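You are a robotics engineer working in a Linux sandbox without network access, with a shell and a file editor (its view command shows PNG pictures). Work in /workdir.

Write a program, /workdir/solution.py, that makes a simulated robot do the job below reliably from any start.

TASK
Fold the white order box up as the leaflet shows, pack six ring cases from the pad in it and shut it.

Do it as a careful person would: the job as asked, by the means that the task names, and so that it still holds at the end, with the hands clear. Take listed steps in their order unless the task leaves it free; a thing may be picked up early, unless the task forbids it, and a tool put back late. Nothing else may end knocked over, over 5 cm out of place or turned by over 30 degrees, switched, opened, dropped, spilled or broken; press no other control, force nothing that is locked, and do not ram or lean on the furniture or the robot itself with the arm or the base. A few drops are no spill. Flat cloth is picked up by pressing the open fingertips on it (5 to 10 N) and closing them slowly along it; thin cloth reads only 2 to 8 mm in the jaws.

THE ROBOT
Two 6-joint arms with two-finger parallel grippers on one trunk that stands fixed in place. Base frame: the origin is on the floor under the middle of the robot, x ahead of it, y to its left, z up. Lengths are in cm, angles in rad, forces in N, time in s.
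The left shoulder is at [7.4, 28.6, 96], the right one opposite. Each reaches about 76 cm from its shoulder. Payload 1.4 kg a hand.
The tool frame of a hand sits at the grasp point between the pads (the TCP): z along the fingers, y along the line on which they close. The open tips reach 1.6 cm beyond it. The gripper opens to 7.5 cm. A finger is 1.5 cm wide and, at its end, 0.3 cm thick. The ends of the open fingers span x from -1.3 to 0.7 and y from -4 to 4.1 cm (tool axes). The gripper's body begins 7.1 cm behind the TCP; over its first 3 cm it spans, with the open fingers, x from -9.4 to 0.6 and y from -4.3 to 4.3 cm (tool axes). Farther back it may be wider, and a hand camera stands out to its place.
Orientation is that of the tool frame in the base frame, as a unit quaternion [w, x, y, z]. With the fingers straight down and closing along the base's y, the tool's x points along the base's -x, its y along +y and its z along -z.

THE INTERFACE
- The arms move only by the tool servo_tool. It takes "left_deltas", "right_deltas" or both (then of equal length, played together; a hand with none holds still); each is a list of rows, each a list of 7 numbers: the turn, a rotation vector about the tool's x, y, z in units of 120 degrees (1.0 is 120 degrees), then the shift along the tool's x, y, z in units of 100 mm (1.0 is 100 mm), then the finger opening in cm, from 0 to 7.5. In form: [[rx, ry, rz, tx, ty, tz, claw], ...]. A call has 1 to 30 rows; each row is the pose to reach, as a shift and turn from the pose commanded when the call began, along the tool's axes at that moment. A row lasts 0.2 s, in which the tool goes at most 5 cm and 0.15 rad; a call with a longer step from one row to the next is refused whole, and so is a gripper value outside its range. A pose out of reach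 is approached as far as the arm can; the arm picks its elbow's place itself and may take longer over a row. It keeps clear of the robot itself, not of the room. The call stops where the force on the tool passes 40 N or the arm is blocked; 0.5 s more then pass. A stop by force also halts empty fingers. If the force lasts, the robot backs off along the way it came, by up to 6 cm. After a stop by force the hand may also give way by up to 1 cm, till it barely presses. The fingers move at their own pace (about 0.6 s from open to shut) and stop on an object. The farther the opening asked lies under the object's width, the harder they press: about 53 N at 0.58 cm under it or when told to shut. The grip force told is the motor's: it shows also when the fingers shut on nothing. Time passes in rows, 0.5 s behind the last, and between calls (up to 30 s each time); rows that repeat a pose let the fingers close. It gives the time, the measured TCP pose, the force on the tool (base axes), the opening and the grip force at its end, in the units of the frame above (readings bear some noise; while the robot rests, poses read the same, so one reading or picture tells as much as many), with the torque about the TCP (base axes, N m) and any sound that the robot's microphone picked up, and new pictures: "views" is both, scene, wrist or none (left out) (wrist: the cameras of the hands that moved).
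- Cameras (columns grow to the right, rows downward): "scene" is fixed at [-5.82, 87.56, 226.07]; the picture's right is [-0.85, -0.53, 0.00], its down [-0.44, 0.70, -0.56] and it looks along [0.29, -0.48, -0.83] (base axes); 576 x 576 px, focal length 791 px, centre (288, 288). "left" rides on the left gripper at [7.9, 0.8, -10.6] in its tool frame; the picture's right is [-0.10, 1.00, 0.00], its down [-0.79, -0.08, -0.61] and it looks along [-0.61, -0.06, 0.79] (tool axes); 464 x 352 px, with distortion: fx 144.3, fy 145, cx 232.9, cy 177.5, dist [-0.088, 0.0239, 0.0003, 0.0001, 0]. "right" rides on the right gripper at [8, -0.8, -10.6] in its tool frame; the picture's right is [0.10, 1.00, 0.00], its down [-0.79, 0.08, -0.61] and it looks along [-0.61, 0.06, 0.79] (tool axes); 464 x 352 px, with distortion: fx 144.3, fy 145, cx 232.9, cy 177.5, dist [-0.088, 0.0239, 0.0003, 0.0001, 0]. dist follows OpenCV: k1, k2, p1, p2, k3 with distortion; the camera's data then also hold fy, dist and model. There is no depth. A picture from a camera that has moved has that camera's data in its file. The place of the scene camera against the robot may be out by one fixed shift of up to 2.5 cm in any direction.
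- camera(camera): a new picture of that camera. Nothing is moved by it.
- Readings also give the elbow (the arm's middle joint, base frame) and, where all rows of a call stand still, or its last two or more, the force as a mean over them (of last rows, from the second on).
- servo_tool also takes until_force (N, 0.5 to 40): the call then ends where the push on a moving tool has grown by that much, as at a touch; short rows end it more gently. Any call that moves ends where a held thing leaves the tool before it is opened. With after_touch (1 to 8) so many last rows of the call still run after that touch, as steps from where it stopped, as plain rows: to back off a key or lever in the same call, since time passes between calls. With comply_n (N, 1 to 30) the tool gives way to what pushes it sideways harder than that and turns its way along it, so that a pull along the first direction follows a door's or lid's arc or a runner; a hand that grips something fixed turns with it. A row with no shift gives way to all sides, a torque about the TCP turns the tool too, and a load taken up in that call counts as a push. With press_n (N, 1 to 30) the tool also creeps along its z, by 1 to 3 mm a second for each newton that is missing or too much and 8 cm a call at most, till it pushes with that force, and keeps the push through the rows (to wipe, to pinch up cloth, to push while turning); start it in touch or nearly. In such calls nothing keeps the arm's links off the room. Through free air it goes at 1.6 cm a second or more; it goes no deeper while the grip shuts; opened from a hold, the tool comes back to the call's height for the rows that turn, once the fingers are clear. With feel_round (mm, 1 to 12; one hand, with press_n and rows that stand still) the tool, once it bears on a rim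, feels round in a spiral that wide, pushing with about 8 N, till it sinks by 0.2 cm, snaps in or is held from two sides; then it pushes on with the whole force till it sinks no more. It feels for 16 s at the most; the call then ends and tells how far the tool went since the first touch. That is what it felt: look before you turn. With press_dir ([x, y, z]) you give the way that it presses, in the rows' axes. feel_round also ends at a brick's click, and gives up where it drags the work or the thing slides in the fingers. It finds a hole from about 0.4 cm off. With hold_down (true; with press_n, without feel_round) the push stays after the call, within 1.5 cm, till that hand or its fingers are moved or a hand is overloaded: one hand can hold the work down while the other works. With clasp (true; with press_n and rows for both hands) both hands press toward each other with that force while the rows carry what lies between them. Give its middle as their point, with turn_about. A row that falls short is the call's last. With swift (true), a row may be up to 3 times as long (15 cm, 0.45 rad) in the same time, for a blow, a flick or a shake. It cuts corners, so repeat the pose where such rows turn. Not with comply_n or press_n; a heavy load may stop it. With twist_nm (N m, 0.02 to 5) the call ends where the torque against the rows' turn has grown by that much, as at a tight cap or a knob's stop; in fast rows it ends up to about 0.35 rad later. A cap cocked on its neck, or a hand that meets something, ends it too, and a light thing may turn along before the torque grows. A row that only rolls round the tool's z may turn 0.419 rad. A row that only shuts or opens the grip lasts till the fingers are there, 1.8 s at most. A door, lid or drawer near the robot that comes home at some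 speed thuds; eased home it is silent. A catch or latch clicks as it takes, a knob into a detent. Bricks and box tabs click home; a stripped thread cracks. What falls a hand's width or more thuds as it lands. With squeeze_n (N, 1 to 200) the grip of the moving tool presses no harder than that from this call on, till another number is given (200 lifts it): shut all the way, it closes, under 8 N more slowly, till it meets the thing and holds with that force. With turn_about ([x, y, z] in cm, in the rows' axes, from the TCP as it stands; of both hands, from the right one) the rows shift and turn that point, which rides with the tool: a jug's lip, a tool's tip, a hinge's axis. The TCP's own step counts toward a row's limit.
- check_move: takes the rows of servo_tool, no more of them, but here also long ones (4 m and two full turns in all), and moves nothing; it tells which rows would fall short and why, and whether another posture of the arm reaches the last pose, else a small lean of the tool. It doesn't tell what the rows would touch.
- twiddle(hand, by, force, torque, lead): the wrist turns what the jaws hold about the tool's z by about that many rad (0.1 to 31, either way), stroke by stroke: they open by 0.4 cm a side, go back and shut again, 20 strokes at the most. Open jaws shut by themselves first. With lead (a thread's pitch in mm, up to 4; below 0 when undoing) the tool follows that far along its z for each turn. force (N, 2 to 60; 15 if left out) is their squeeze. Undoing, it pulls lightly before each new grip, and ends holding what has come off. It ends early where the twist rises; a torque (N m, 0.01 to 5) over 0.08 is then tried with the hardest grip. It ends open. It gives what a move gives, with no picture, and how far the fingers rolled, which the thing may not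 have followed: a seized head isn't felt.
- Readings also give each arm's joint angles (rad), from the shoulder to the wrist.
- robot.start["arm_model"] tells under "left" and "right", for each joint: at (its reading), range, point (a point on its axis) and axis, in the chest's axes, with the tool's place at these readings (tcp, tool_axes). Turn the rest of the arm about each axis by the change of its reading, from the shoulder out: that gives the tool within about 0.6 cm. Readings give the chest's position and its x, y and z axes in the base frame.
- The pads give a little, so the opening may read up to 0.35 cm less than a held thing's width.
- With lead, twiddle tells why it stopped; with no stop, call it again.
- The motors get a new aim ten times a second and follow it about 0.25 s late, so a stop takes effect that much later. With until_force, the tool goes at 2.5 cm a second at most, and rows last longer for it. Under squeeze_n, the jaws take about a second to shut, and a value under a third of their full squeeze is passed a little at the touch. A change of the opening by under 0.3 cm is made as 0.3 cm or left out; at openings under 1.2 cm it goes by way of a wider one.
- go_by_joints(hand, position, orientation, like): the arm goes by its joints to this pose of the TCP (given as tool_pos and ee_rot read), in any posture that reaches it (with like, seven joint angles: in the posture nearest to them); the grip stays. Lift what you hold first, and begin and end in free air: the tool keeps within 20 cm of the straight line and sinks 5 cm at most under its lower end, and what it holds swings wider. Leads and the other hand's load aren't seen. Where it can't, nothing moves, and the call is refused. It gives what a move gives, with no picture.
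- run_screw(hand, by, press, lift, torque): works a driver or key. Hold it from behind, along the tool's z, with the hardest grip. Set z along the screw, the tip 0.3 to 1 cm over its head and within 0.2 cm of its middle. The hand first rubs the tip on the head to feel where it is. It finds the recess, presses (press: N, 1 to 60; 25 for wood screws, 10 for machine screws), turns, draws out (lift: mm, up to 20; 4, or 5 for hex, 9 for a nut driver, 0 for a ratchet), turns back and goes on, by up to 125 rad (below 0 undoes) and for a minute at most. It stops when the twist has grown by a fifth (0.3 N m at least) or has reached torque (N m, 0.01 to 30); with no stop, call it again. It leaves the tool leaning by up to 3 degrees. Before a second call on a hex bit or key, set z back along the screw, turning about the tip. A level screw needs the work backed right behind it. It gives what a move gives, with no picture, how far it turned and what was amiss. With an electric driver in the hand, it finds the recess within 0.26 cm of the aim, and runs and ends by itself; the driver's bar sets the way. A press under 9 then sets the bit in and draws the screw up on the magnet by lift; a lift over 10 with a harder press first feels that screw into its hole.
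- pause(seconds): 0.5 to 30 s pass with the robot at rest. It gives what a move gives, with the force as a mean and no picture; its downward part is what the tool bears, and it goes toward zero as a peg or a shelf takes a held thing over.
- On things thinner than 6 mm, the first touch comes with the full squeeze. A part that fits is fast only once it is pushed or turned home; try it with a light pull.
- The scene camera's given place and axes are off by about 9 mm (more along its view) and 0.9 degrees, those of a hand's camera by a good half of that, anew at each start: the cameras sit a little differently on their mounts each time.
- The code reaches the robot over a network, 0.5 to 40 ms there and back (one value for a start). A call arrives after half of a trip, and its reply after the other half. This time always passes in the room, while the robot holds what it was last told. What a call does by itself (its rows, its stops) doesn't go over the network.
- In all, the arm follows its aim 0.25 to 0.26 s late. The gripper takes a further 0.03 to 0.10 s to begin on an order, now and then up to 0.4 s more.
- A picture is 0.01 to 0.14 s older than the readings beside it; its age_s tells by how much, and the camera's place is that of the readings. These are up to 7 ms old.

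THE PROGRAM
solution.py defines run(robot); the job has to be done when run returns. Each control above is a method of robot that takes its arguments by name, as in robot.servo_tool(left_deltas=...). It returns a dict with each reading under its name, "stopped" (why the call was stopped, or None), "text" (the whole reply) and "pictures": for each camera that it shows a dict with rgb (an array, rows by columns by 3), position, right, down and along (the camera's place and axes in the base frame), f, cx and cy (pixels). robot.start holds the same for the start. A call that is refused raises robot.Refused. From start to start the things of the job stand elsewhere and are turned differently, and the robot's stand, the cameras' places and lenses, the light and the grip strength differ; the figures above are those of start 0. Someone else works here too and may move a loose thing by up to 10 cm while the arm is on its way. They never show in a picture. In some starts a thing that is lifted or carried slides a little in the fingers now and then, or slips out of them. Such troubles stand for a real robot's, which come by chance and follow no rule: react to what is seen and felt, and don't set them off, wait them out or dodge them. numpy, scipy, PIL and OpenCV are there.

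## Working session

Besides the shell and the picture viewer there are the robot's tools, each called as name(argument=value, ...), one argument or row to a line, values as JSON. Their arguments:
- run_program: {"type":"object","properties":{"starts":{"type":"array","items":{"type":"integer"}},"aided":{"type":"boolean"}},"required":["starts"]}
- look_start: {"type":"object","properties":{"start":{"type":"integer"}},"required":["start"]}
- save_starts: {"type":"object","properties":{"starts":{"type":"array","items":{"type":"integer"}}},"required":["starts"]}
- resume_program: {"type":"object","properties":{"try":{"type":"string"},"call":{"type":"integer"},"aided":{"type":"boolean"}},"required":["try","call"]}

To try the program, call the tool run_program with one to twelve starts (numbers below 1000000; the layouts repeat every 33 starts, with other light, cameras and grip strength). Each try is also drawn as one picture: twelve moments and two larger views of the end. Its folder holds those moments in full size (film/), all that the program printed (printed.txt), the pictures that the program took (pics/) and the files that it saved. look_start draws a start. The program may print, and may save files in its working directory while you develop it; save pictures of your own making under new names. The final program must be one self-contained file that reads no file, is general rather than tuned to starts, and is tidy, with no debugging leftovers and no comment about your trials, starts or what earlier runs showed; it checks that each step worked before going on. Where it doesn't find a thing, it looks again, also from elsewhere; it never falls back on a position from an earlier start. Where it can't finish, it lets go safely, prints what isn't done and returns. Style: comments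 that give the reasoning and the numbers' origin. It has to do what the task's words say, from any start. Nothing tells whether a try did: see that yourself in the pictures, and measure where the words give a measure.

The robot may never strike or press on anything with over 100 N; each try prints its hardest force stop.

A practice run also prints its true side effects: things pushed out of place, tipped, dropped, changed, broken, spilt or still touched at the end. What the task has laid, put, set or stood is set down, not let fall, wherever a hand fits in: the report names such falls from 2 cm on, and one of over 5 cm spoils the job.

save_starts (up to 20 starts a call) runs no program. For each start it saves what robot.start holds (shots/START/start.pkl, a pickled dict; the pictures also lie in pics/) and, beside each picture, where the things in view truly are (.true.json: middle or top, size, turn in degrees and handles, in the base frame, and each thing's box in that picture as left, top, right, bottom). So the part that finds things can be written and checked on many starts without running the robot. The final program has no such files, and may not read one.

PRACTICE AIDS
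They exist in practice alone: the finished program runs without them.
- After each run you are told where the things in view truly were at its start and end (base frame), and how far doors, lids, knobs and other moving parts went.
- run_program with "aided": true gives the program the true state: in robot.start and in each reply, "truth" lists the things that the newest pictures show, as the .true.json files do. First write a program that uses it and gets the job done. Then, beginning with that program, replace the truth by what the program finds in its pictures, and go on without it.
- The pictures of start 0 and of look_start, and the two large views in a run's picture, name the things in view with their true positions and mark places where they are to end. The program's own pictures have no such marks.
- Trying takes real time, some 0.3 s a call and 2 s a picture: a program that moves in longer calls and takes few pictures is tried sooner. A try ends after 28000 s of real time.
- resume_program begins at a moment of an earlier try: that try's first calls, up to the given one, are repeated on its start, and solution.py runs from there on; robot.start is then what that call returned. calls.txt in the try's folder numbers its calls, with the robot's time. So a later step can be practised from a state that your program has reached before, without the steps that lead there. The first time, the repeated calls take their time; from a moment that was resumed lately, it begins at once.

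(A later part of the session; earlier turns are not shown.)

```bash
cd /workdir; cat src/d_crease.py src/f_tray.py
```

```text
# ------------------------------------------------------------------------------------------- creases

INNER, MIDDLE, OUTER = 1, 0, -1

# name: middle of the crease, the way out along the flat panel, the panel's width
LEVEL_CREASES = {
    'left side': ((-SIDE_X, 0), (-1, 0), SIDE_WIDTH), 'right side': ((SIDE_X, 0), (1, 0), SIDE_WIDTH),
    'left lid wing': ((-WING_X, 22), (-1, 0), WING_WIDTH), 'right lid wing': ((WING_X, 22), (1, 0), WING_WIDTH),
    'lid flap': ((0, FLAP_Y), (0, 1), FLAP_END - FLAP_Y),
    'inner wall': ((0, INNER_Y), (0, -1), INNER_Y - INNER_END),
    'front wall': ((0, FRONT_Y), (0, -1), FRONT_Y - INNER_END)}


class Crease:
    """Poses of a hand in the upright plane across a level crease.

    u runs from the crease out along the flat panel, z up from the table. The fingers close in that plane.
    A positive lean lifts the outer finger: the hand's body leans in over the box.
    """

    def __init__(self, arm, box, name, flip, along=0.0, slant=0.0):
        self.arm, self.box, self.name, self.flip, self.along, self.slant = arm, box, name, flip, along, slant
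        self.middle, self.way_out, self.width = LEVEL_CREASES[name]

    @property
    def out(self):
        return self.box.axes @ [*self.way_out, 0]

    @property
    def origin(self):
        return self.box.at(*self.middle) + self.along * np.cross(UP, self.out)

    @property
    def angle(self):
        return self.box.angles[self.name]

    def pose(self, u, z, lean, gap, finger=INNER, press=0.0, on=None, inward=0.0):
        """Waypoint with the end of `finger` at (u, z), pushing down and inward through the finger `on`."""
        out = self.out
        closing = out * cos(lean) + UP * sin(lean)
        R = tool_axes(out * sin(lean) - UP * cos(lean), self.flip * closing) @ turn([0, -np.radians(self.slant), 0])
        middle = self.origin + out * u + UP * z + closing * finger * gap / 2
        at = middle - closing * (finger if on is None else on) * (gap + CARD) / 2
        return self.arm.aim(middle, R, gap, -press * UP - inward * out, at)

    def now(self):
        """u and z of the inner finger's end, and the lean, as read."""
        middle, R = self.arm.tip()
        closing = self.flip * R[:, 1]
        inner = middle - closing * self.arm.width / 2 - self.origin
        return inner @ self.out, inner[2], np.degrees(np.arcsin(closing[2]))

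    def hover(self):
        return self.pose(1, 9, 0, OPEN, MIDDLE)

    def most_lean(self, limit=40):
        """How far the hand can lean in over this crease; below 0 if it cannot work here at all."""
        if min(map(self.arm.slack, (self.hover(), self.pose(0, CARD, -1, 6, press=21, inward=3)))) < 0.02:
            return -1
        for lean in range(2, limit + 1, 2):
            if min(self.arm.slack(self.pose(-3.5 * sin(lean), 3.5 * cos(lean), lean, 0, press=4)),
                   self.arm.slack(self.pose(0, CARD, lean, 4.5, press=21))) < 0.02:
                return lean - 2
        return limit


def best_crease(arm, box, name):
    """The place along a crease, and the way round for the hand, that leave the arm the most freedom."""
    # A finger widens to 10 cm on one side. Between standing ears or wings the hand keeps to the other side.
    if name == 'lid flap' or 'side' in name and box.angles[name.replace('side', 'back ear')] > 30:
        shifts = (3.5,)
    else:
        shifts = (-5, 0, 5) if 'side' in name else (-2, 0, 2)
    flips = (int(np.sign(LEVEL_CREASES[name][0][0])),) if 'wing' in name else (1, -1)     # away from the flap
    options = [Crease(arm, box, name, flip, flip * shift) for flip in flips for shift in shifts]
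    return max(options, key=lambda c: c.most_lean(58) + 10 * min(arm.slack(c.hover()), 0.3) - 0.1 * abs(c.along))


def lift(rig, c, lean=2.5, press=21.0):
    """Start a flat panel: pinch it between its edge and a fingertip pressed on it, and tip it up.

    The pinch is only as hard as the pressed fingertip's friction, hence the firm press and the push inward.
    """
    edge = c.width * cos(c.angle)
    wide, tight, top = edge + 1.2, edge - 0.5, c.most_lean(50)

    def astride(z, gap, share=0.0):
        tilt = lean - np.degrees(np.arcsin(CARD / gap))       # one finger stands on the card, one beside it
        return c.pose(edge + 0.9 - (wide - gap) / 2, z, tilt, gap, OUTER, share * press, 0.3, 3 * (share > 0))

    if rig.move(c.arm, *[astride(z, wide) for z in (2.5, 1.5, 1.5, 0.7, 0.1)],
                *[astride(0, wide, share) for share in (0.35, 0.7, 1, 1)], *[astride(0, tight, 1)] * 3):
        u, _, tilt = c.now()
        log('  lift g', c.arm.grip, u, tilt, c.arm.width)
        hold = edge - c.arm.width               # from the crease to the inner finger

        def raised(angle, gap, force):
            return c.pose(u + hold * (cos(angle) - 1) - CARD / 2 * sin(angle),
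                          hold * sin(angle) + CARD / 2 * (1 + cos(angle)), angle + tilt, gap, press=force)

        rig.move(c.arm, *[raised(a, tight, press) for a in [*np.arange(1, top, 7), *[top] * 4]],
                 raised(top, tight + 1, press / 3), c.pose(u - 0.5, 1.2, top / 2, OPEN))
    rig.fly(c.arm, c.pose(-1.5, 2.5, 0, OPEN), c.hover())


def clamp(rig, c, bite=3.6):
    """Close the fingers on a raised panel so that it stands up between them. Gives the fingers' height."""
    L, angle = c.width, min(c.angle, 90)
    edge, bite = L * cos(angle), min(L * sin(angle), L - 1.3, bite)
    middle = max(edge - 2.95, 0.5 * edge)       # the outer finger comes down 0.8 cm or more outside the edge
    if angle < 35:                              # a low edge needs the fingers right down on the table
        way = [c.pose(middle, z, -3, OPEN, MIDDLE) for z in (4, 1.5, 0.8, 0.2)]
        way += [c.pose(middle, CARD / 2, -3, OPEN, MIDDLE, press) for press in (3.5, 7, 10)]
        way += [c.pose(edge - gap, CARD, -2.3, gap, press=10, on=0.3) for gap in (6, 5)]
    else:
        low = max(0.6, L * sin(angle) - bite)
        way = [c.pose(middle, low + z, 0, OPEN, MIDDLE) for z in (4.4, 2, 0.5, 0)]
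        way += [c.pose(edge + CARD / 2, low, 0, gap, OUTER) for gap in (6, 5)]
    for gap in (4.4, 3.8, 3.2, 2.6, 2.1, 1.7, 1.3, 0.9, 0.6, 0.3):
        # The edge stays where it met the outer pad, so the hand rises as the panel does.
        up = max(angle, np.degrees(np.arctan2(bite + CARD, gap - CARD)))
        way += [c.pose(L * cos(up) + CARD / 2, max(0, L * sin(up) - bite), 0, gap, OUTER, 5 * (angle < 35), INNER)]
    way += [c.pose(0, L - bite + 0.6 * (angle < 35), 0, 0)] * 3 + [c.pose(0, L - bite, 0, 0)]
    rig.move(c.arm, *way) or rig.move(c.arm, *way[-6:])
    return L - bite


def unclamp(rig, c, height):
    """Let the panel spring back between the opening fingers, following it so that it doesn't shove the box."""
    way = []
    for angle in np.linspace(90, max(c.angle, 48), 5):
        gap = CARD + max(0, c.width * sin(angle) - height) * cos(angle) / sin(angle)
        way += [c.pose(c.width * cos(angle) + CARD / 2, height, 0, gap, OUTER)]
    edge = c.width * cos(angle)
    rig.fly(c.arm, *way, *[c.pose(edge + u, height, 0, gap, OUTER) for u, gap in ((0.6, 4), (1.2, 6), (1.2, 6))], c.hover())


def overbend(rig, c):
    """Fold a raised panel right over onto the card, since a crease springs back to 0.57 of its angle.

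    The jaws lean it in as far as the wrist allows. Then they open a little and the outer fingertip presses it
    down, steeply enough for friction to keep the box in place. The same way leads back.
    """
    height, most = clamp(rig, c, 1.5 if 'side' in c.name else 1.2), c.most_lean(54)
    leaning = [c.pose(-height * sin(a), height * cos(a), a, 0, press=a / 15) for a in np.linspace(0, most, 8)]
    trace(rig, c, leaning, 8)
    u, z, lean = c.now()
    r = min(z / cos(lean), height)              # from the crease to the fingertips, as the panel truly sits
    hinge = u + r * sin(lean)
    log('  r', r, 'hinge', hinge)

    def at(angle, lean, force):
        gap = 0 if angle <= 90 + lean else CARD + 0.2 + (c.width - r) * sin(angle - 90 - lean)
        return c.pose(hinge + r * cos(angle), CARD / 2 + r * sin(angle), lean, gap, OUTER, force, inward=force / 10)

    way = [at(90 + most, most, 7), at(90 + most, most, 9), at(100 + most, most, 10), at(158, most, 11)]
    flat = at(170, most, 12)
    trace(rig, c, way + [flat] * 8 + way[::-1] + leaning[::-1], 3)
    c.box.angles[c.name] = 92
    unclamp(rig, c, height)


def carry(rig, c, x, y, yaw):
    """Take the box by a side wall and slide it to a new place."""
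    height, box = clamp(rig, c), c.box
    start, change = np.array([box.x, box.y, box.yaw]), np.array([x - box.x, y - box.y, wrapped(yaw - box.yaw)])
    way = []
    for share in np.r_[np.linspace(0, 1, 3 + int(max(abs(change * [1, 1, 0.4])))), 1, 1]:
        box.x, box.y, box.yaw = start + share * change
        way += [c.pose(0, height + 0.6, 0, 0)]  # raised a little, the card drags less
    rig.move(c.arm, *way)
    unclamp(rig, c, height)


# ---------------------------------------------------------------------------------------------- tray

# Points on the four edges of the wedge that the shut fingers form, from TIP in tool axes.
WEDGE = np.array([[x, y * (0.3 + 0.27 * h), -h] for h in np.arange(0, 5, 0.1) for x in (0.8, -0.6 - 1.1 * h)
                  for y in (1, -1)])


def hand_axes(box, over_x, over_y, plate):
    """Fingers down, the body leaning over toward the box's +X and +Y, the broad side toward the azimuth `plate`."""
    along = -box.axes @ [np.tan(np.radians(over_x)), np.tan(np.radians(over_y)), 1]
    return tool_axes(along, np.cross(box.axes @ [cos(plate), sin(plate), 0], along))


def touch_from_behind(box, name, spot, R):
    """Where the shut fingers' end is when they touch a panel's outside at `spot` or at its rim.

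    Also gives the place of the touch, in the flat blank, and the panel's normal.
    """
    face, t = box.panel_poses()[name]
    wedge = WEDGE @ R.T @ face + [*spot, 0]
    touching = max(wedge[within(PANELS[name][3], wedge)], key=lambda p: p[2])
    return face @ [*spot, -touching[2]] + t, touching, face[:, 2]


def first_clear(rig, arm, ways):
    for way in ways:
        if rig.clear(arm, way):
            return way
    raise OutOfReach(f'the {arm.name} hand cannot reach')


class Hold:
    """One hand's shut fingers press the card on the table while the other hand works."""

    def __init__(self, rig, arm, spot, orientations, way_of_push=-UP):
        def way(R):
            # The robot calls an arm blocked when it is some 11 cm short of its aim, so a soft posture presses less.
            give = np.linalg.norm(arm.forward(arm.aim(spot, R, 0, way_of_push))[0] - arm.forward(arm.aim(spot, R, 0))[0])
            return ([arm.aim(spot + z * UP, R, 0) for z in (10, 6, 3, 1.5, 0.8, 0.3)] +
                    [arm.aim(spot, R, 0, f * way_of_push) for f in np.linspace(0, min(22, 9.3 / give), 6)])

        self.rig, self.arm, self.way = rig, arm, first_clear(rig, arm, map(way, orientations))

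    def __enter__(self):
        self.rig.fly(self.arm, self.way[0])
        self.rig.move(self.arm, *self.way[1:])
        return self

    def __exit__(self, *trouble):
        self.rig.fly(self.arm, *self.way[-3::-2], self.way[0])


def hold_floor(rig, arm, box, off_middle=5):
    """Press the floor panel, at its front with the right hand or at its back with the left one."""
    s = -arm.side
    return Hold(rig, arm, box.at(-1, off_middle * s, CARD),
                (hand_axes(box, x, y * s, plate) for y in (20, 30, 40) for x in (-5, -15, -25, -35) for plate in (0, -40 * s)))


def fold_ear(rig, arm, box, name, top=150):
    """Push an ear round with the shut fingertips, far past square since it springs back.

    The hand leans out past the ear's end, to push low and far from the crease. A push on the top edge would
    bend the side wall in past upright, and the ear's lower corner would jam on the floor.
    """
    side, _, _, outline = PANELS[name]
    start, standing, signs = box.angles[name], box.angles[side], np.sign(outline[0])
    spot = signs * [SIDE_X + 1.8, EAR_Y + 3.6]
    angles = np.r_[np.arange(start - 20, top, 8), [top] * 10, np.linspace(top, 0.6 * top - 15, 6)]
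    sides = standing + np.interp(angles, [start, start + 20, 90, 150], [0, 8, 4, -6])

    def way(R):
        tips, pushes = [], []
        for angle, upright in zip(angles, sides):
            tip, touching, normal = touch_from_behind(box.folded({name: angle, side: upright}), name, spot, R)
            moment = np.interp(angle - start, [-1, 0, 20, 150], [0, 2, 6, 10])
            tips += [tip]
            pushes += [normal * moment / max(2.5, abs(touching[1]) - EAR_Y)]
        return ([arm.aim(tips[0] * [1, 1, 0] + (TABLE + z) * UP, R, 0) for z in (10, 6)] +
                [arm.aim(tip, R, 0, push) for tip, push in zip(tips, pushes)] +
                [arm.aim(tips[-1] * [1, 1, 0] + (TABLE + z) * UP, R, 0) for z in (6, 10)])

    s = signs[1]
    options = (product((-30, -40, -20, -50), (40, 30), (35, 60)) if signs[0] > 0 else
               product((0, 10, -10), (40, 30, 20), (60, 90, 45)))
    first, *rest = first_clear(rig, arm, (way(hand_axes(box, x, y * s, plate * s)) for x, y, plate in options))
    rig.fly(arm, first)
    return trace2(rig, arm, box, rest, 3)


def front_way(rig, arm, box, poses, places):
    """Waypoints at the front wall, for the first of the hand's places and slants that has them all in reach."""
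    for along, slant in places:
        c = Crease(arm, box, 'front wall', -1, along, slant)
        way = poses(c)
        if rig.clear(arm, way):
            log('front', along, slant)
            rig.fly(arm, way[0])
            return c, way[1:]
    raise OutOfReach('the front wall is out of reach')


def raise_front(rig, arm, box):
    """Lift the free edge of the front strip on the outer pad and carry it up to the ears."""
    def poses(c):
        L = c.width

        def at(u, z, press=0.0, inward=0.0):
            return c.pose(u, z, -35, 4, OUTER, press, None, inward)

        way = [at(L + 1.5, z) for z in (10, 5, 2.5, 1.2, 0.5, 0.3)] + [at(u, 0.3) for u in (L + 0.5, L - 0.5)]
        way += [at(r * cos(a), 0.3 + r * sin(a), -2 * cos(a), 1.5 + 1.5 * sin(a))
                for a, r in zip(np.linspace(0, 105, 16), np.linspace(L - 1.2, 8, 16))]
        return way + [way[-1]] * 8 + [at(u, z) for u, z in ((0, 8), (2, 8), (4, 8), (6, 8), (8, 12))]

    c, way = front_way(rig, arm, box, poses, ((along, slant) for slant in range(0, 45, 5) for along in (0, -3)))
    return trace(rig, c, way, 30)


def roll_front(rig, arm, box):
    """Turn the inner wall over and down with the inner fingertip and pinch it to the front wall.

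    The fingertip has to stay on the wall's face: were the wall's end to get onto the pad, it would jam there.
    The hand slants toward the robot to leave the other one room on the wall's top.
    """
    def poses(c):
        way = [c.pose(u, z, lean, gap, press=press, inward=inward) for u, z, lean, gap, press, inward in (
            (8, 11, -40, 5, 0, 0), (8, 7.5, -40, 5, 0, 0), (6, 7.6, -40, 5, 0, 0), (4, 8, -40, 5, 0, 1),
            (2, 8.5, -40, 5, 0, 2), (0.5, 8.9, -40, 5, 0, 3), (-0.6, 8.9, -40, 6, 0, 3), (-1.6, 8.7, -40, 6, 1, 3),
            (-2.4, 8.3, -38, 6, 2, 2.5), (-3, 7.7, -33, 5.6, 3, 2), (-3.3, 6.8, -26, 5, 4.5, 1),
            (-3.3, 5.8, -18, 4.6, 5.5, 0), (-3.1, 4.8, -10, 4, 6, 0), (-2.8, 3.8, -4, 3.5, 7, 0),
            *[(-2.6, 2.4, 0, 3.1, 9, 0)] * 3)]
        return way + [c.pose(0.3, 2, 0, gap, OUTER, press) for gap, press in
                      ((2.6, 11), (2.2, 12), (1.8, 12), (1.8, 12), (1.8, 4), (1, 2), (1, 2))]

    c, way = front_way(rig, arm, box, poses, ((-7, 20), (-5, 20), (-4, 25), (-7, 30), (-3, 30), (-5, 35), (-3, 20)))
    trace(rig, c, way, 30)
    return c


def press_tabs(rig, arm, c):
    """Press on the pinched wall's top until its tabs click into the floor, which takes about 20 N."""
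    box = c.box
    Y = FRONT_Y - c.now()[0] - 0.3              # the ridge is next to the pinching hand's inner finger

    def way(X, over_x, over_y):
        spot, R = box.at(X, Y, 5.4), hand_axes(box, over_x, over_y, 60)
        return ([arm.aim(spot + z * UP, R, 0) for z in (4, 2, 1, 0.3)] +
                [arm.aim(spot, R, 0, -f * UP) for f in (4, 10, 16, 21, 25, 28)])

    rig.fly(arm, arm.aim(box.at(7, 3, 11), hand_axes(box, 10, 10, 60), 0))
    down = first_clear(rig, arm, (way(X, 10, over_y) for over_y in (0, 10, 20) for X in (5, 7, 8.5)))
    rig.fly(arm, down[0])
    rig.move(arm, *down[1:])
    clicked = 'click' in rig.reply['text']
    rig.fly(arm, *down[-3::-2], down[0], arm.aim(box.at(7, 3, 12), hand_axes(box, 10, 10, 60), 0))
    return clicked


def let_go_front(rig, c):
    rig.fly(c.arm, *[c.pose(u, z, lean, gap, OUTER) for u, z, lean, gap in
                     ((0.5, 2.5, 0, 2), (1, 3, 0, 3.5), (1.5, 5, -10, 6), (3, 9, -20, OPEN), (5, 13, -20, OPEN))])
```

```bash
cd /workdir; cat src/g_lid.py src/h_pack.py; cat lib.py data.py
```

```text
# ----------------------------------------------------------------------------------------------- lid

def roll_onto(rig, arm, box, wing):
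    """Start a flat wing: take the lid by its flap and roll the whole box over onto the wing, which stays on the table."""
    s = np.sign(LEVEL_CREASES[wing][0][0])
    pivot = box.at(s * WING_X, 22)

    def rolled(c, angle):
        tip, R = arm.tip(c.pose(0, c.width - 2.8, 0, 0))
        roll = turn(s * np.radians(angle) * box.axes[:, 1])
        return arm.aim(pivot + roll @ (tip - pivot), roll @ R, 0, -min(6, angle / 2) * UP, box.at(s * 12, 25))

    def most(c):
        if min(map(arm.slack, (c.hover(), c.pose(0, 1, 0, 0)))) < 0.05:
            return -1
        return next((a - 5 for a in range(5, 56, 5) if arm.slack(rolled(c, a)) < 0.05), 55)

    # The broad side of the fingers points away from the other wing, which may be standing already.
    c = max((Crease(arm, box, 'lid flap', flip, -s * 3, slant) for slant in (0, 10, -10, 20, -20, 30, -30, 37, -37) for flip in (1, -1)),
            key=most)
    log('roll', c.flip, c.slant, most(c))
    rig.fly(arm, c.hover())
    height = clamp(rig, c, 2.8)
    way = [rolled(c, angle) for angle in np.linspace(0, most(c), 10)]
    trace(rig, c, way + [way[-1]] * 6 + way[::-1], 4)
    unclamp(rig, c, height)


def flatten_flap(rig, arm, box):
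    """Press the standing flap right down on the lid. It then rests past square, and so finds its way into the box."""
    c = best_crease(arm, box, 'lid flap')

    def at(angle, force):
        return c.pose(3 * cos(angle) + 0.45 * sin(angle), 0.15 + 3 * sin(angle) - 0.2 * cos(angle),
                      np.interp(angle, [90, 180], [-20, -5]), 0, MIDDLE, -force * cos(angle), inward=force * sin(angle))

    rig.fly(arm, c.pose(3, 9, -20, 0))
    way = [at(angle, np.interp(angle, [c.angle, 155, 180], [0, 6, 9])) for angle in np.linspace(c.angle - 30, 180, 14)]
    trace(rig, c, [c.pose(3, 4, -20, 0)] + way + [at(180, 14)] * 12 + way[::-2], 4)
    rig.fly(arm, c.pose(3, 9, -20, 0))


def start_lid(rig, arm, box):
    """Take the lid by its flap and lift its end off the table.

    On the way down the hand keeps its lean: a crease has friction, and the flap has to be left from the bent-in side.
    """
    c = best_crease(arm, box, 'lid flap')
    rig.fly(arm, c.hover())
    height, most = clamp(rig, c, 2), c.most_lean(58)

    def at(angle, lean, gap=0.0, out=0.0):
        R, t = box.folded({'back wall': 0.7 * angle, 'lid': 0.3 * angle}).panel_poses()['lid']
        hinge = R @ [0, FLAP_Y, CARD / 2] + t - c.origin
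        r = height + out
        return c.pose(hinge @ c.out - r * sin(lean), hinge[2] + r * cos(lean), lean, gap, OUTER, -angle / 60)

    way = [w for w in (at(angle, angle) for angle in np.linspace(0, most, 10)) if arm.slack(w) > 0.02]
    log('  steps', len(way), most)
    trace(rig, c, way + [way[-1]] * 6 + [at(angle, angle) for angle in (40, 30, 22, 18, 18)], 4)
    rig.fly(arm, at(18, 10, 1.5), at(18, 0, 2.5, 1), at(18, 0, 4, 2), at(18, 0, 4, 4), c.pose(1, 14, 0, 4), c.pose(5, 14, 0, 0))


def on_lid(arm, box, back, lid, d, lean=45, push=0.0, off=0.0, gap=0.0):
    """Waypoint with the shut fingers on the lid's outside, d from its crease, for these angles of the creases."""
    R = hand_axes(box, -22, lean, 0)
    tip, _, normal = touch_from_behind(box.folded({'back wall': back, 'lid': lid}), 'lid', (0, LID_Y + d), R)
    rear = R[:, 1] * np.sign(R[:, 1] @ box.axes[:, 1])
    return arm.aim(tip - off * normal + gap / 2 * rear, R, gap, push * normal, tip)


def behind_lid(arm, box, Y, z, lean):
    return arm.aim(box.at(0, Y, z), hand_axes(box, -22, lean, 0), 0)


def stand_lid(rig, arm, box):
    """Get under the lid's end and swing it upright."""
    back, lid = box.angles['back wall'], box.angles['lid']
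    below = on_lid(arm, box, back, lid, 13, off=0.7)
    _, Y, z = box.local(arm.tip(below)[0])
    z = max(z, 0.7)
    rig.fly(arm, behind_lid(arm, box, Y + 6, max(z + 3, 12), 25))
    way = [behind_lid(arm, box, Y + 4.5, z + 0.5, 45), behind_lid(arm, box, Y, z, 45)]
    way += [on_lid(arm, box, b, l, 13, push=0.8) for b, l in np.linspace([back, lid], [max(back, 58), max(lid, 20)], 8)[1:]]
    trace2(rig, arm, box, way + [on_lid(arm, box, b, l, d, push=push) for b, l, d, push in
                                 ((66, 22, 11.5, 1), (75, 22, 10, 1.2), (84, 22, 8, 1.5))], 3)


def raise_back(rig, arm, box):
    """Crease the back wall by pushing it against the ears. Lid and wall then rest nearly upright."""
    stand_lid(rig, arm, box)
    way = [on_lid(arm, box, 90, l, d, push=push) for l, d, push in ((25, 6, 2), (25, 4, 2.5), *[(25, 3, 3.5)] * 8)]
    trace2(rig, arm, box, way, 3)
    rig.fly(arm, *[behind_lid(arm, box, *place) for place in ((10, 7, 45), (15, 7, 45), (20, 7, 45), (26, 10, 35), (29, 16, 20))])


def shut_lid(rig, box):
    """Push the lid over at its middle, which keeps the back wall up, and tuck the flap in with the other hand."""
    left, right = rig.arms
    flap = box.angles['lid flap']

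    def lower(*steps):
        trace2(rig, left, box, [on_lid(left, box, 90, lid, d, np.interp(lid, [30, 84], [42, 20]), push, gap=gap) for lid, d, push, gap in steps], 1)

    def tucking(R):
        def on_flap(lid, angle, r, off=0.0):
            tip, _, normal = touch_from_behind(box.folded({'back wall': 90, 'lid': lid, 'lid flap': angle}), 'lid flap', (-2, FLAP_Y + r), R)
            return right.aim(tip - off * normal, R, 0, (angle - flap) / 18 * normal)

        spot, push = box.at(-2, FRONT_Y + 0.2, 5.2), 0.15 * box.axes[:, 1] - UP
        return ([right.aim(spot + z * UP, R, 0) for z in (8, 3, 1.5, 0.8, 0.3)] + [right.aim(spot, R, 0, f * push) for f in (0, 4, 8, 12, 15)] +
                [right.aim(spot, R, 0, f * push) for f in (8, 2)] +
                [right.aim(box.at(-2, Y, z), R, 0) for Y, z in ((-9, 5.6), (-12, 7), (-12, 10.5))] +
                [on_flap(66, flap, 3, 1.2)] + [on_flap(66, a, 3) for a in np.linspace(flap, 118, 5)] + [on_flap(71, 116, 3), on_flap(76, 116, 2.3)] +
                [right.aim(box.at(-2, Y, z), R, 0) for Y, z in ((-9, 6.5), (-13, 10))])

    way = first_clear(rig, right, (tucking(hand_axes(box, x, -40, plate)) for x in (0, -10, -20, -30) for plate in (0, -30)))
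    rig.fly(right, way[0])
    rig.move(right, *way[1:10])
    stand_lid(rig, left, box)
    lower((30, 8.5, 1.8, 0), (40, 9, 1.9, 0), (48, 9, 2, 0), (56, 9, 2, 0), (62, 9, 2, 0), (65, 9, 2, 0))
    trace2(rig, right, box, way[10:16], 3)
    trace2(rig, right, box, way[16:21], 1)
    lower((70, 9, 2.5, 0))
    trace2(rig, right, box, way[21:22], 1)
    lower((75, 9, 3, 0))
    trace2(rig, right, box, way[22:23], 1)
    lower((81, 9, 4, 0))
    rig.fly(right, *way[23:])
    lower((86, 9, 4, 0), (90, 9, 5, 0), (90, 9, 8, 0), (90, 9, 10, 0))


# ------------------------------------------------------------------------------------------- packing

# Two rows of three. The fingers go beside the rows, where there are 2.2 cm; the farthest places are filled first.
PLACES = [(X, Y) for Y in (3.3, -2.9) for X in (5, 0, -5)]


def case_grip(arm, centre, yaw, slant, opening, rise=0.0, press=0.0):
    """Waypoint with the fingers on two faces of a case, slanting back toward the robot."""
    R = yawed(yaw) @ turn([0, -np.radians(slant), 0]) @ DOWN
    return arm.aim(centre + 0.3 * R[:, 2] + rise * UP, R, opening, -press * UP)


def grip_slack(arm, centre, yaw, slant):
    return min(arm.slack(case_grip(arm, centre, yaw, slant, 5, rise)) for rise in (0, 8))


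def pack_case(rig, arm, box, centre, yaw, place):
    """Move one case from the pad to its place in the box. True if it was still held when it was set down."""
    goal = box.at(*place, CARD + CASE_HEIGHT / 2)
    yaw = (yaw + 45) % 90 - 45
    # Slanted by 20 degrees or more the fingers are narrow enough on both sides to clear the side walls.
    options = [(y, slant) for slant in (20, 25, 30, 35, 40) for y in (yaw, yaw - 90 * np.sign(yaw))
               if min(grip_slack(arm, centre, y, slant), grip_slack(arm, goal, box.yaw, slant)) > 0.03]
    if not options:
        raise OutOfReach('a ring case or its place is out of reach')
    yaw, slant = options[0]
    log('pack', centre, yaw, slant, place)
    rig.fly(arm, case_grip(arm, centre, yaw, slant, 6.2, 8))
    rig.move(arm, *[case_grip(arm, centre, yaw, slant, 6.2, rise) for rise in (4, 2, 0.7, 0, 0)],
             *[case_grip(arm, centre, yaw, slant, CASE - 0.3)] * 3)
    log('  grip', arm.width, arm.grip, arm.tip()[0] - centre)
    rig.move(arm, *[case_grip(arm, centre, yaw, slant, CASE - 0.3, rise) for rise in (1, 4, 7)],
             *[case_grip(arm, goal, box.yaw, slant, CASE - 0.3, rise) for rise in (7.5, 6, 6)])
    log('  over', arm.width, arm.grip, box.local(arm.tip()[0]))
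    rig.move(arm, *[case_grip(arm, goal, box.yaw, slant, CASE - 0.3, rise) for rise in (4, 2, 0.8, 0.3)],
             *[case_grip(arm, goal, box.yaw, slant, CASE - 0.3, 0, 2)] * 2)
    held = arm.grip > 5
    log('  down', arm.width, arm.grip, box.local(arm.tip()[0]), arm.force)
    rig.fly(arm, *[case_grip(arm, goal, box.yaw, slant, CASE + 0.7, rise) for rise in (0, 0, 1, 3, 5, 8)])
    return held
import sys, importlib.util, glob, os, numpy as np
sys.path.insert(0,'/workdir')
import tools
src=''.join(open(f).read() for f in sorted(glob.glob('/workdir/src/[a-y]_*.py')))
exec(src)
def log(*a): print(*a)
def keep(*a): pass
class FakeRobot:
    def __init__(s,i=0): s.start=tools.start(i)
# offline access to the pictures with truth
exec(open('/workdir/lib.py').read())
import pickle
def load_run(run):
    D=pickle.load(open(f'/workdir/runs/{run}/data.pkl','rb')); st=int(run.split('start')[1])
    rig=Rig(FakeRobot(st))
    fs=[f'/workdir/runs/{run}/state.pkl']+sorted(glob.glob(f'/workdir/runs/*_start{st}/state.pkl'))[::-1]
    if st==11: fs=['/workdir/runs/064_start11/state.pkl']
    f=next(f for f in fs if os.path.exists(f))
    for a,v in zip(rig.arms,pickle.load(open(f,'rb'))[1]): a.offsets,a.shift,a.mount=v
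    out=[]
    for tag,name,reply,pic,angles,pose in D:
        arm=rig.left if name=='left' else rig.right
        arm.read(reply); v=View(pic,arm); v.width=arm.width
        seen={t['name'][16:] for t in reply.get('truth',[])}
        out.append((tag,v,Box(*pose,angles),seen))
    return out
def draw(v,box,scale=2,colour=(255,0,0)):
    im=cv2.resize(v.rgb,None,fx=scale,fy=scale,interpolation=cv2.INTER_CUBIC)
    if box is not None:
      for n,(R,t) in box.panel_poses().items():
        o=PANELS[n][3]; P=np.concatenate([np.linspace(a,b,8) for a,b in zip(o,np.roll(o,-1,0))])
        P=np.c_[P,np.full(len(P),CARD/2)]@R.T+t
        ok=((P-v.p)@v.R)[:,2]>1
        for u in (v.project(P[ok])+0.5)*scale: cv2.circle(im,(int(u[0]),int(u[1])),1,colour,-1)
    return im
def sheet(ims,cols,fn='/workdir/tmp/a.png'):
    ims=list(ims); ims+=[np.zeros_like(ims[0])]*(-len(ims)%cols)
    cv2.imwrite(fn,np.vstack([np.hstack(ims[i:i+cols]) for i in range(0,len(ims),cols)])[:,:,::-1])
def draw_fit(c,box,scale=3,crop=None):
    v=c.view; im=cv2.resize(v.rgb,None,fx=scale,fy=scale,interpolation=cv2.INTER_CUBIC)
    P,l,w,_=c.expected(box,PANELS); uv=v.project(P); e=c.at(uv,l)
    for u,ee,ll in zip((uv+0.5)*scale,e,l):
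        col=(0,200,0) if ee>0.2 else (255,0,0) if ee<-0.05 else (0,0,255)
        cv2.circle(im,(int(u[0]),int(u[1])),2,col,-1)
    if crop: im=im[crop[1]*scale:crop[3]*scale,crop[0]*scale:crop[2]*scale]
    return im
```

```bash
cd /workdir; cat exp28.py exp29.py exp30.py exp34.py; grep -n -A14 "^def move_box\|^def fold_level\|^def stand_side\|^def pad_limit" runs/083_start11/solution.py | cut -c1-200
```

```text
def run(robot):
    rig = Rig(robot); box = true_box(rig); L, R = rig.left, rig.right
    edge = EDGES.get((box.x, box.y), 30); pad = dev_pad(robot.start)
    if load_state(rig) is None: survey(rig, box, np.array([box.x, box.y, box.yaw]))
    save_state(rig, edge=edge, pad=pad)
    park(rig, R)
    x = max(41, edge + 8); y = max(14, pad_limit(pad, x))
    move_box(rig, box, x, y)
    fold_level(rig, box, 'left side', 80)
    fold_level(rig, box, 'right side', 80)
    move_box(rig, box, x, y)
    fold_level(rig, box, 'inner wall', 12)
    park(rig, L)
    with hold_floor(rig, R, box):
        for name in ('left back ear', 'right back ear'):
            fold_ear(rig, L, box, name); dev_look(rig, box, L, name)
        park(rig, L)
    park(rig, R)
    with hold_floor(rig, L, box):
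        for name in ('left front ear', 'right front ear'):
            fold_ear(rig, R, box, name); dev_look(rig, box, R, name)
        park(rig, R)
    for name in ('right side', 'left side'): stand_side(rig, box, name)
    with hold_floor(rig, L, box):
        raise_front(rig, R, box); dev_look(rig, box, R, 'raised')
        c = roll_front(rig, R, box); log('pinch', c.now(), R.width, R.grip)
    log('clicked', press_tabs(rig, L, c)); let_go_front(rig, c); dev_look(rig, box, R, 'front')
    park(rig, R)
    TRACE[0] = True
    for name in ('right lid wing', 'left lid wing', 'lid flap'):
        fold_level(rig, box, name, 92); TRACE[0] = False
    with hold_front(rig, R, box):
        start_lid(rig, L, box); dev_look(rig, box, L, 'started')
        TRACE[0] = True
        raise_back(rig, L, box); dev_look(rig, box, L, 'back up')
        shut_lid(rig, L, box); dev_look(rig, box, R, 'shut')
    park(rig, R)
    tip, Rm = L.tip(); rig.fly(L, L.aim(tip, Rm, 0), L.aim(tip + 12 * UP, Rm, 0)); dev_look(rig, box, L, 'end')
    park(rig, L)

def run(robot):
    rig = Rig(robot); box = Box(39.2, 14.8, 1, {n: 90 for n in PANELS if 'ear' in n or 'side' in n or n in ('front wall', 'wall top', 'inner wall')}); L, R = rig.left, rig.right
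    dev_resume(rig, box, '064_start11')
    tip, Rm = R.tip(); rig.fly(R, R.aim(tip * [1, 1, 0] + 86 * UP, Rm, 3)); park(rig, R)
    move_box(rig, box, 42.5, 14)
    fold_level(rig, box, 'lid flap', 80)
    TRACE[0] = True
    for name in ('right lid wing', 'left lid wing'):
        roll_onto(rig, L, box, name); dev_look(rig, box, L, 'rolled')
    TRACE[0] = False
    for name in ('right lid wing', 'left lid wing'):
        fold_level(rig, box, name, 85)
    TRACE[0] = True
    with hold_floor(rig, R, box, 2):
        flatten_flap(rig, L, box); dev_look(rig, box, L, 'flat')
        start_lid(rig, L, box); dev_look(rig, box, L, 'started'); scene_look(rig, box)
        raise_back(rig, L, box); dev_look(rig, box, L, 'back up'); scene_look(rig, box)
    with hold_front(rig, R, box):
        shut_lid(rig, L, box); dev_look(rig, box, R, 'shut'); scene_look(rig, box)
    park(rig, R)
    tip, Rm = L.tip(); rig.fly(L, L.aim(tip, Rm, 0), L.aim(tip * [1, 1, 0] + 92 * UP, Rm, 0)); dev_look(rig, box, L, 'end')
    park(rig, L)

def run(robot):
    rig = Rig(robot); box = Box(42.9, 13, -1, {n: 90 for n in PANELS if 'ear' in n or 'side' in n or 'wing' in n or n in ('front wall', 'wall top', 'inner wall', 'lid flap')}); L, R = rig.left, rig.right
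    dev_resume(rig, box, '064_start11')
    TRACE[0] = True
    with hold_floor(rig, R, box, 2):
        TRACE[0] = False
        flatten_flap(rig, L, box); dev_look(rig, box, L, 'flat')
    park(rig, R)
    move_box(rig, box, 41, 4); park(rig, L)
    with hold_floor(rig, R, box, 2):
        TRACE[0] = True
        start_lid(rig, L, box); dev_look(rig, box, L, 'started'); scene_look(rig, box)
        if box.angles['lid'] < 3: box.angles['lid'] = 6
        TRACE[0] = False
        raise_back(rig, L, box); dev_look(rig, box, L, 'back up'); scene_look(rig, box)
    cases = [([47.0, -24.7], -17), ([44.4, -32.8], -22), ([49.6, -16.6], -14), ([42.0, -14.2], -21), ([36.8, -30.4], -15), ([39.4, -22.3], -13)]
    for (xy, yaw), place in zip(cases, PLACES):
        log(pack_case(rig, R, box, np.r_[xy, 76.9], yaw, place))
    dev_look(rig, box, R, 'packed')
    log([box.local(np.array(t['centre'])).round(1).tolist() + [t['yaw']] for t in rig.reply['truth'] if t['name'] == 'ring case'])
    TRACE[0] = True
    with hold_front(rig, R, box):
        log('holder', box.local(R.tip()[0]))
        shut_lid(rig, L, box); log('holder', box.local(R.tip()[0])); dev_look(rig, box, R, 'shut'); scene_look(rig, box)
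    park(rig, R)
    tip, Rm = L.tip(); rig.fly(L, L.aim(tip, Rm, 0), L.aim(tip * [1, 1, 0] + 92 * UP, Rm, 0)); dev_look(rig, box, L, 'end')
    park(rig, L); rig.robot.pause(seconds=10); scene_look(rig, box)

def run(robot):
    rig = Rig(robot); box = Box(41.0, 5.2, 1, {n: 90 for n in PANELS if 'ear' in n or 'side' in n or 'wing' in n or n in ('front wall', 'wall top', 'inner wall', 'lid flap')}); L, R = rig.left, rig.right
    box.angles |= {'lid flap': 58}
    dev_resume(rig, box, '064_start11')
    with hold_floor(rig, R, box, 2):
        start_lid(rig, L, box); dev_look(rig, box, L, 'started'); scene_look(rig, box)
        if box.angles['lid'] < 3: box.angles['lid'] = 6
        raise_back(rig, L, box); dev_look(rig, box, L, 'back up'); scene_look(rig, box)
    if box.angles['back wall'] < 30: return
    TRACE[0] = True
    shut_lid(rig, box); dev_look(rig, box, R, 'shut'); scene_look(rig, box)
    park(rig, R)
    tip, Rm = L.tip(); trace2(rig, L, box, [L.aim(tip + z * UP, Rm, 0) for z in (0, 0.5, 1, 1.5, 2, 3, 4, 6)]); rig.fly(L, L.aim(tip * [1, 1, 0] + 92 * UP, Rm, 0)); dev_look(rig, box, L, 'end')
    rig.robot.pause(seconds=20); scene_look(rig, box)
1107:def pad_limit(pad, x, half=15.5, room=4):
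1108-    P = np.concatenate([np.linspace(a, b, 30) for a, b in zip(pad, np.roll(pad, -1, 0))])
1109-    P = P[abs(P[:, 0] - x) < half]
1110-    return P[:, 1].max() + 18.85 + room if len(P) else -99
1111-def overview(rig, box, arm):
1112-    """one picture of the whole blank, so that the truth lists all panels"""
1113-    rig.fly(arm, survey_poses(arm, box, 1)[0]); dev_look(rig, box, arm, 'overview')
1114-def raise_panel(rig, box, name):
1115-    arm = rig.left
1116-    for attempt in range(6):
1117-        c = best_crease(arm, box, name); rig.fly(arm, c.hover()); dev_look(rig, box, arm, name)
1118-        if c.angle > 40: return
1119-        lift(rig, c) if c.angle < 5 else unclamp(rig, c, clamp(rig, c))
1120:def move_box(rig, box, x, y, yaw=0):
1121-    arm = rig.left
1122-    for attempt in range(6):
1123-        if abs(box.x - x) < 1.2 and abs(box.y - y) < 1.2 and abs(wrapped(box.yaw - yaw)) < 4: return
1124-        cs = [best_crease(arm, box, n) for n in ('left side', 'right side')]
1125-        c = max(cs, key=lambda c: (c.most_lean() > 20 or (c.angle > 5 and c.most_lean() >= 0), c.origin[0] > 28, c.angle))
1126-        rig.fly(arm, c.hover())
1127-        dev_look(rig, box, arm, 'move by %s to %.1f %.1f' % (c.name, x, y))
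1128-        if c.angle < 18: lift(rig, c)
1129-        else: carry(rig, c, x, y, yaw)
1130-        sync(rig, box, 'moved')
1131-def why(rig):
1132-    return ' | '.join(l for l in rig.reply['text'].split('\n') if 'stopped' in l or 'reach' in l)[:260]
1133:def fold_level(rig, box, name, goal, tries=2):
1134-    arm = rig.left; tilted = 0
1135-    for attempt in range(7):
1136-        c = best_crease(arm, box, name); rig.fly(arm, c.hover()); dev_look(rig, box, arm, '%s %d %d lean %d' % (name, c.flip, c.along, c.most_lean(58)))
1137-        if c.angle > goal or tilted == tries: return
1138-        if c.angle < 18: lift(rig, c)
1139-        else: overbend(rig, c); tilted += 1
1140:def stand_side(rig, box, name):
1141-    arm = rig.left; c = best_crease(arm, box, name); c.along = 0; rig.fly(arm, c.hover()); dev_look(rig, box, arm, name)
1142-    h = clamp(rig, c, 2); box.angles[name] = 85; unclamp(rig, c, h); dev_look(rig, box, arm, name)
1143-def scene_look(rig, box, tag=''):
1144-    r = rig.robot.camera(camera='scene'); rig.reply = {**rig.reply, 'truth': r['truth']}; true_box(rig, box); show(rig, box, tag)
1145-
1146-def run(robot):
1147-    rig = Rig(robot); box = Box(41.0, 5.2, 1, {n: 90 for n in PANELS if 'ear' in n or 'side' in n or 'wing' in n or n in ('front wall', 'wall top', 'inner wall', 'lid flap')}); L, R = rig.left, r
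1148-    box.angles |= {'lid flap': 58}
1149-    dev_resume(rig, box, '064_start11')
1150-    with hold_floor(rig, R, box, 2):
1151-        start_lid(rig, L, box); dev_look(rig, box, L, 'started'); scene_look(rig, box)
1152-        if box.angles['lid'] < 3: box.angles['lid'] = 6
1153-        raise_back(rig, L, box); dev_look(rig, box, L, 'back up'); scene_look(rig, box)
1154-    if box.angles['back wall'] < 30: return
```

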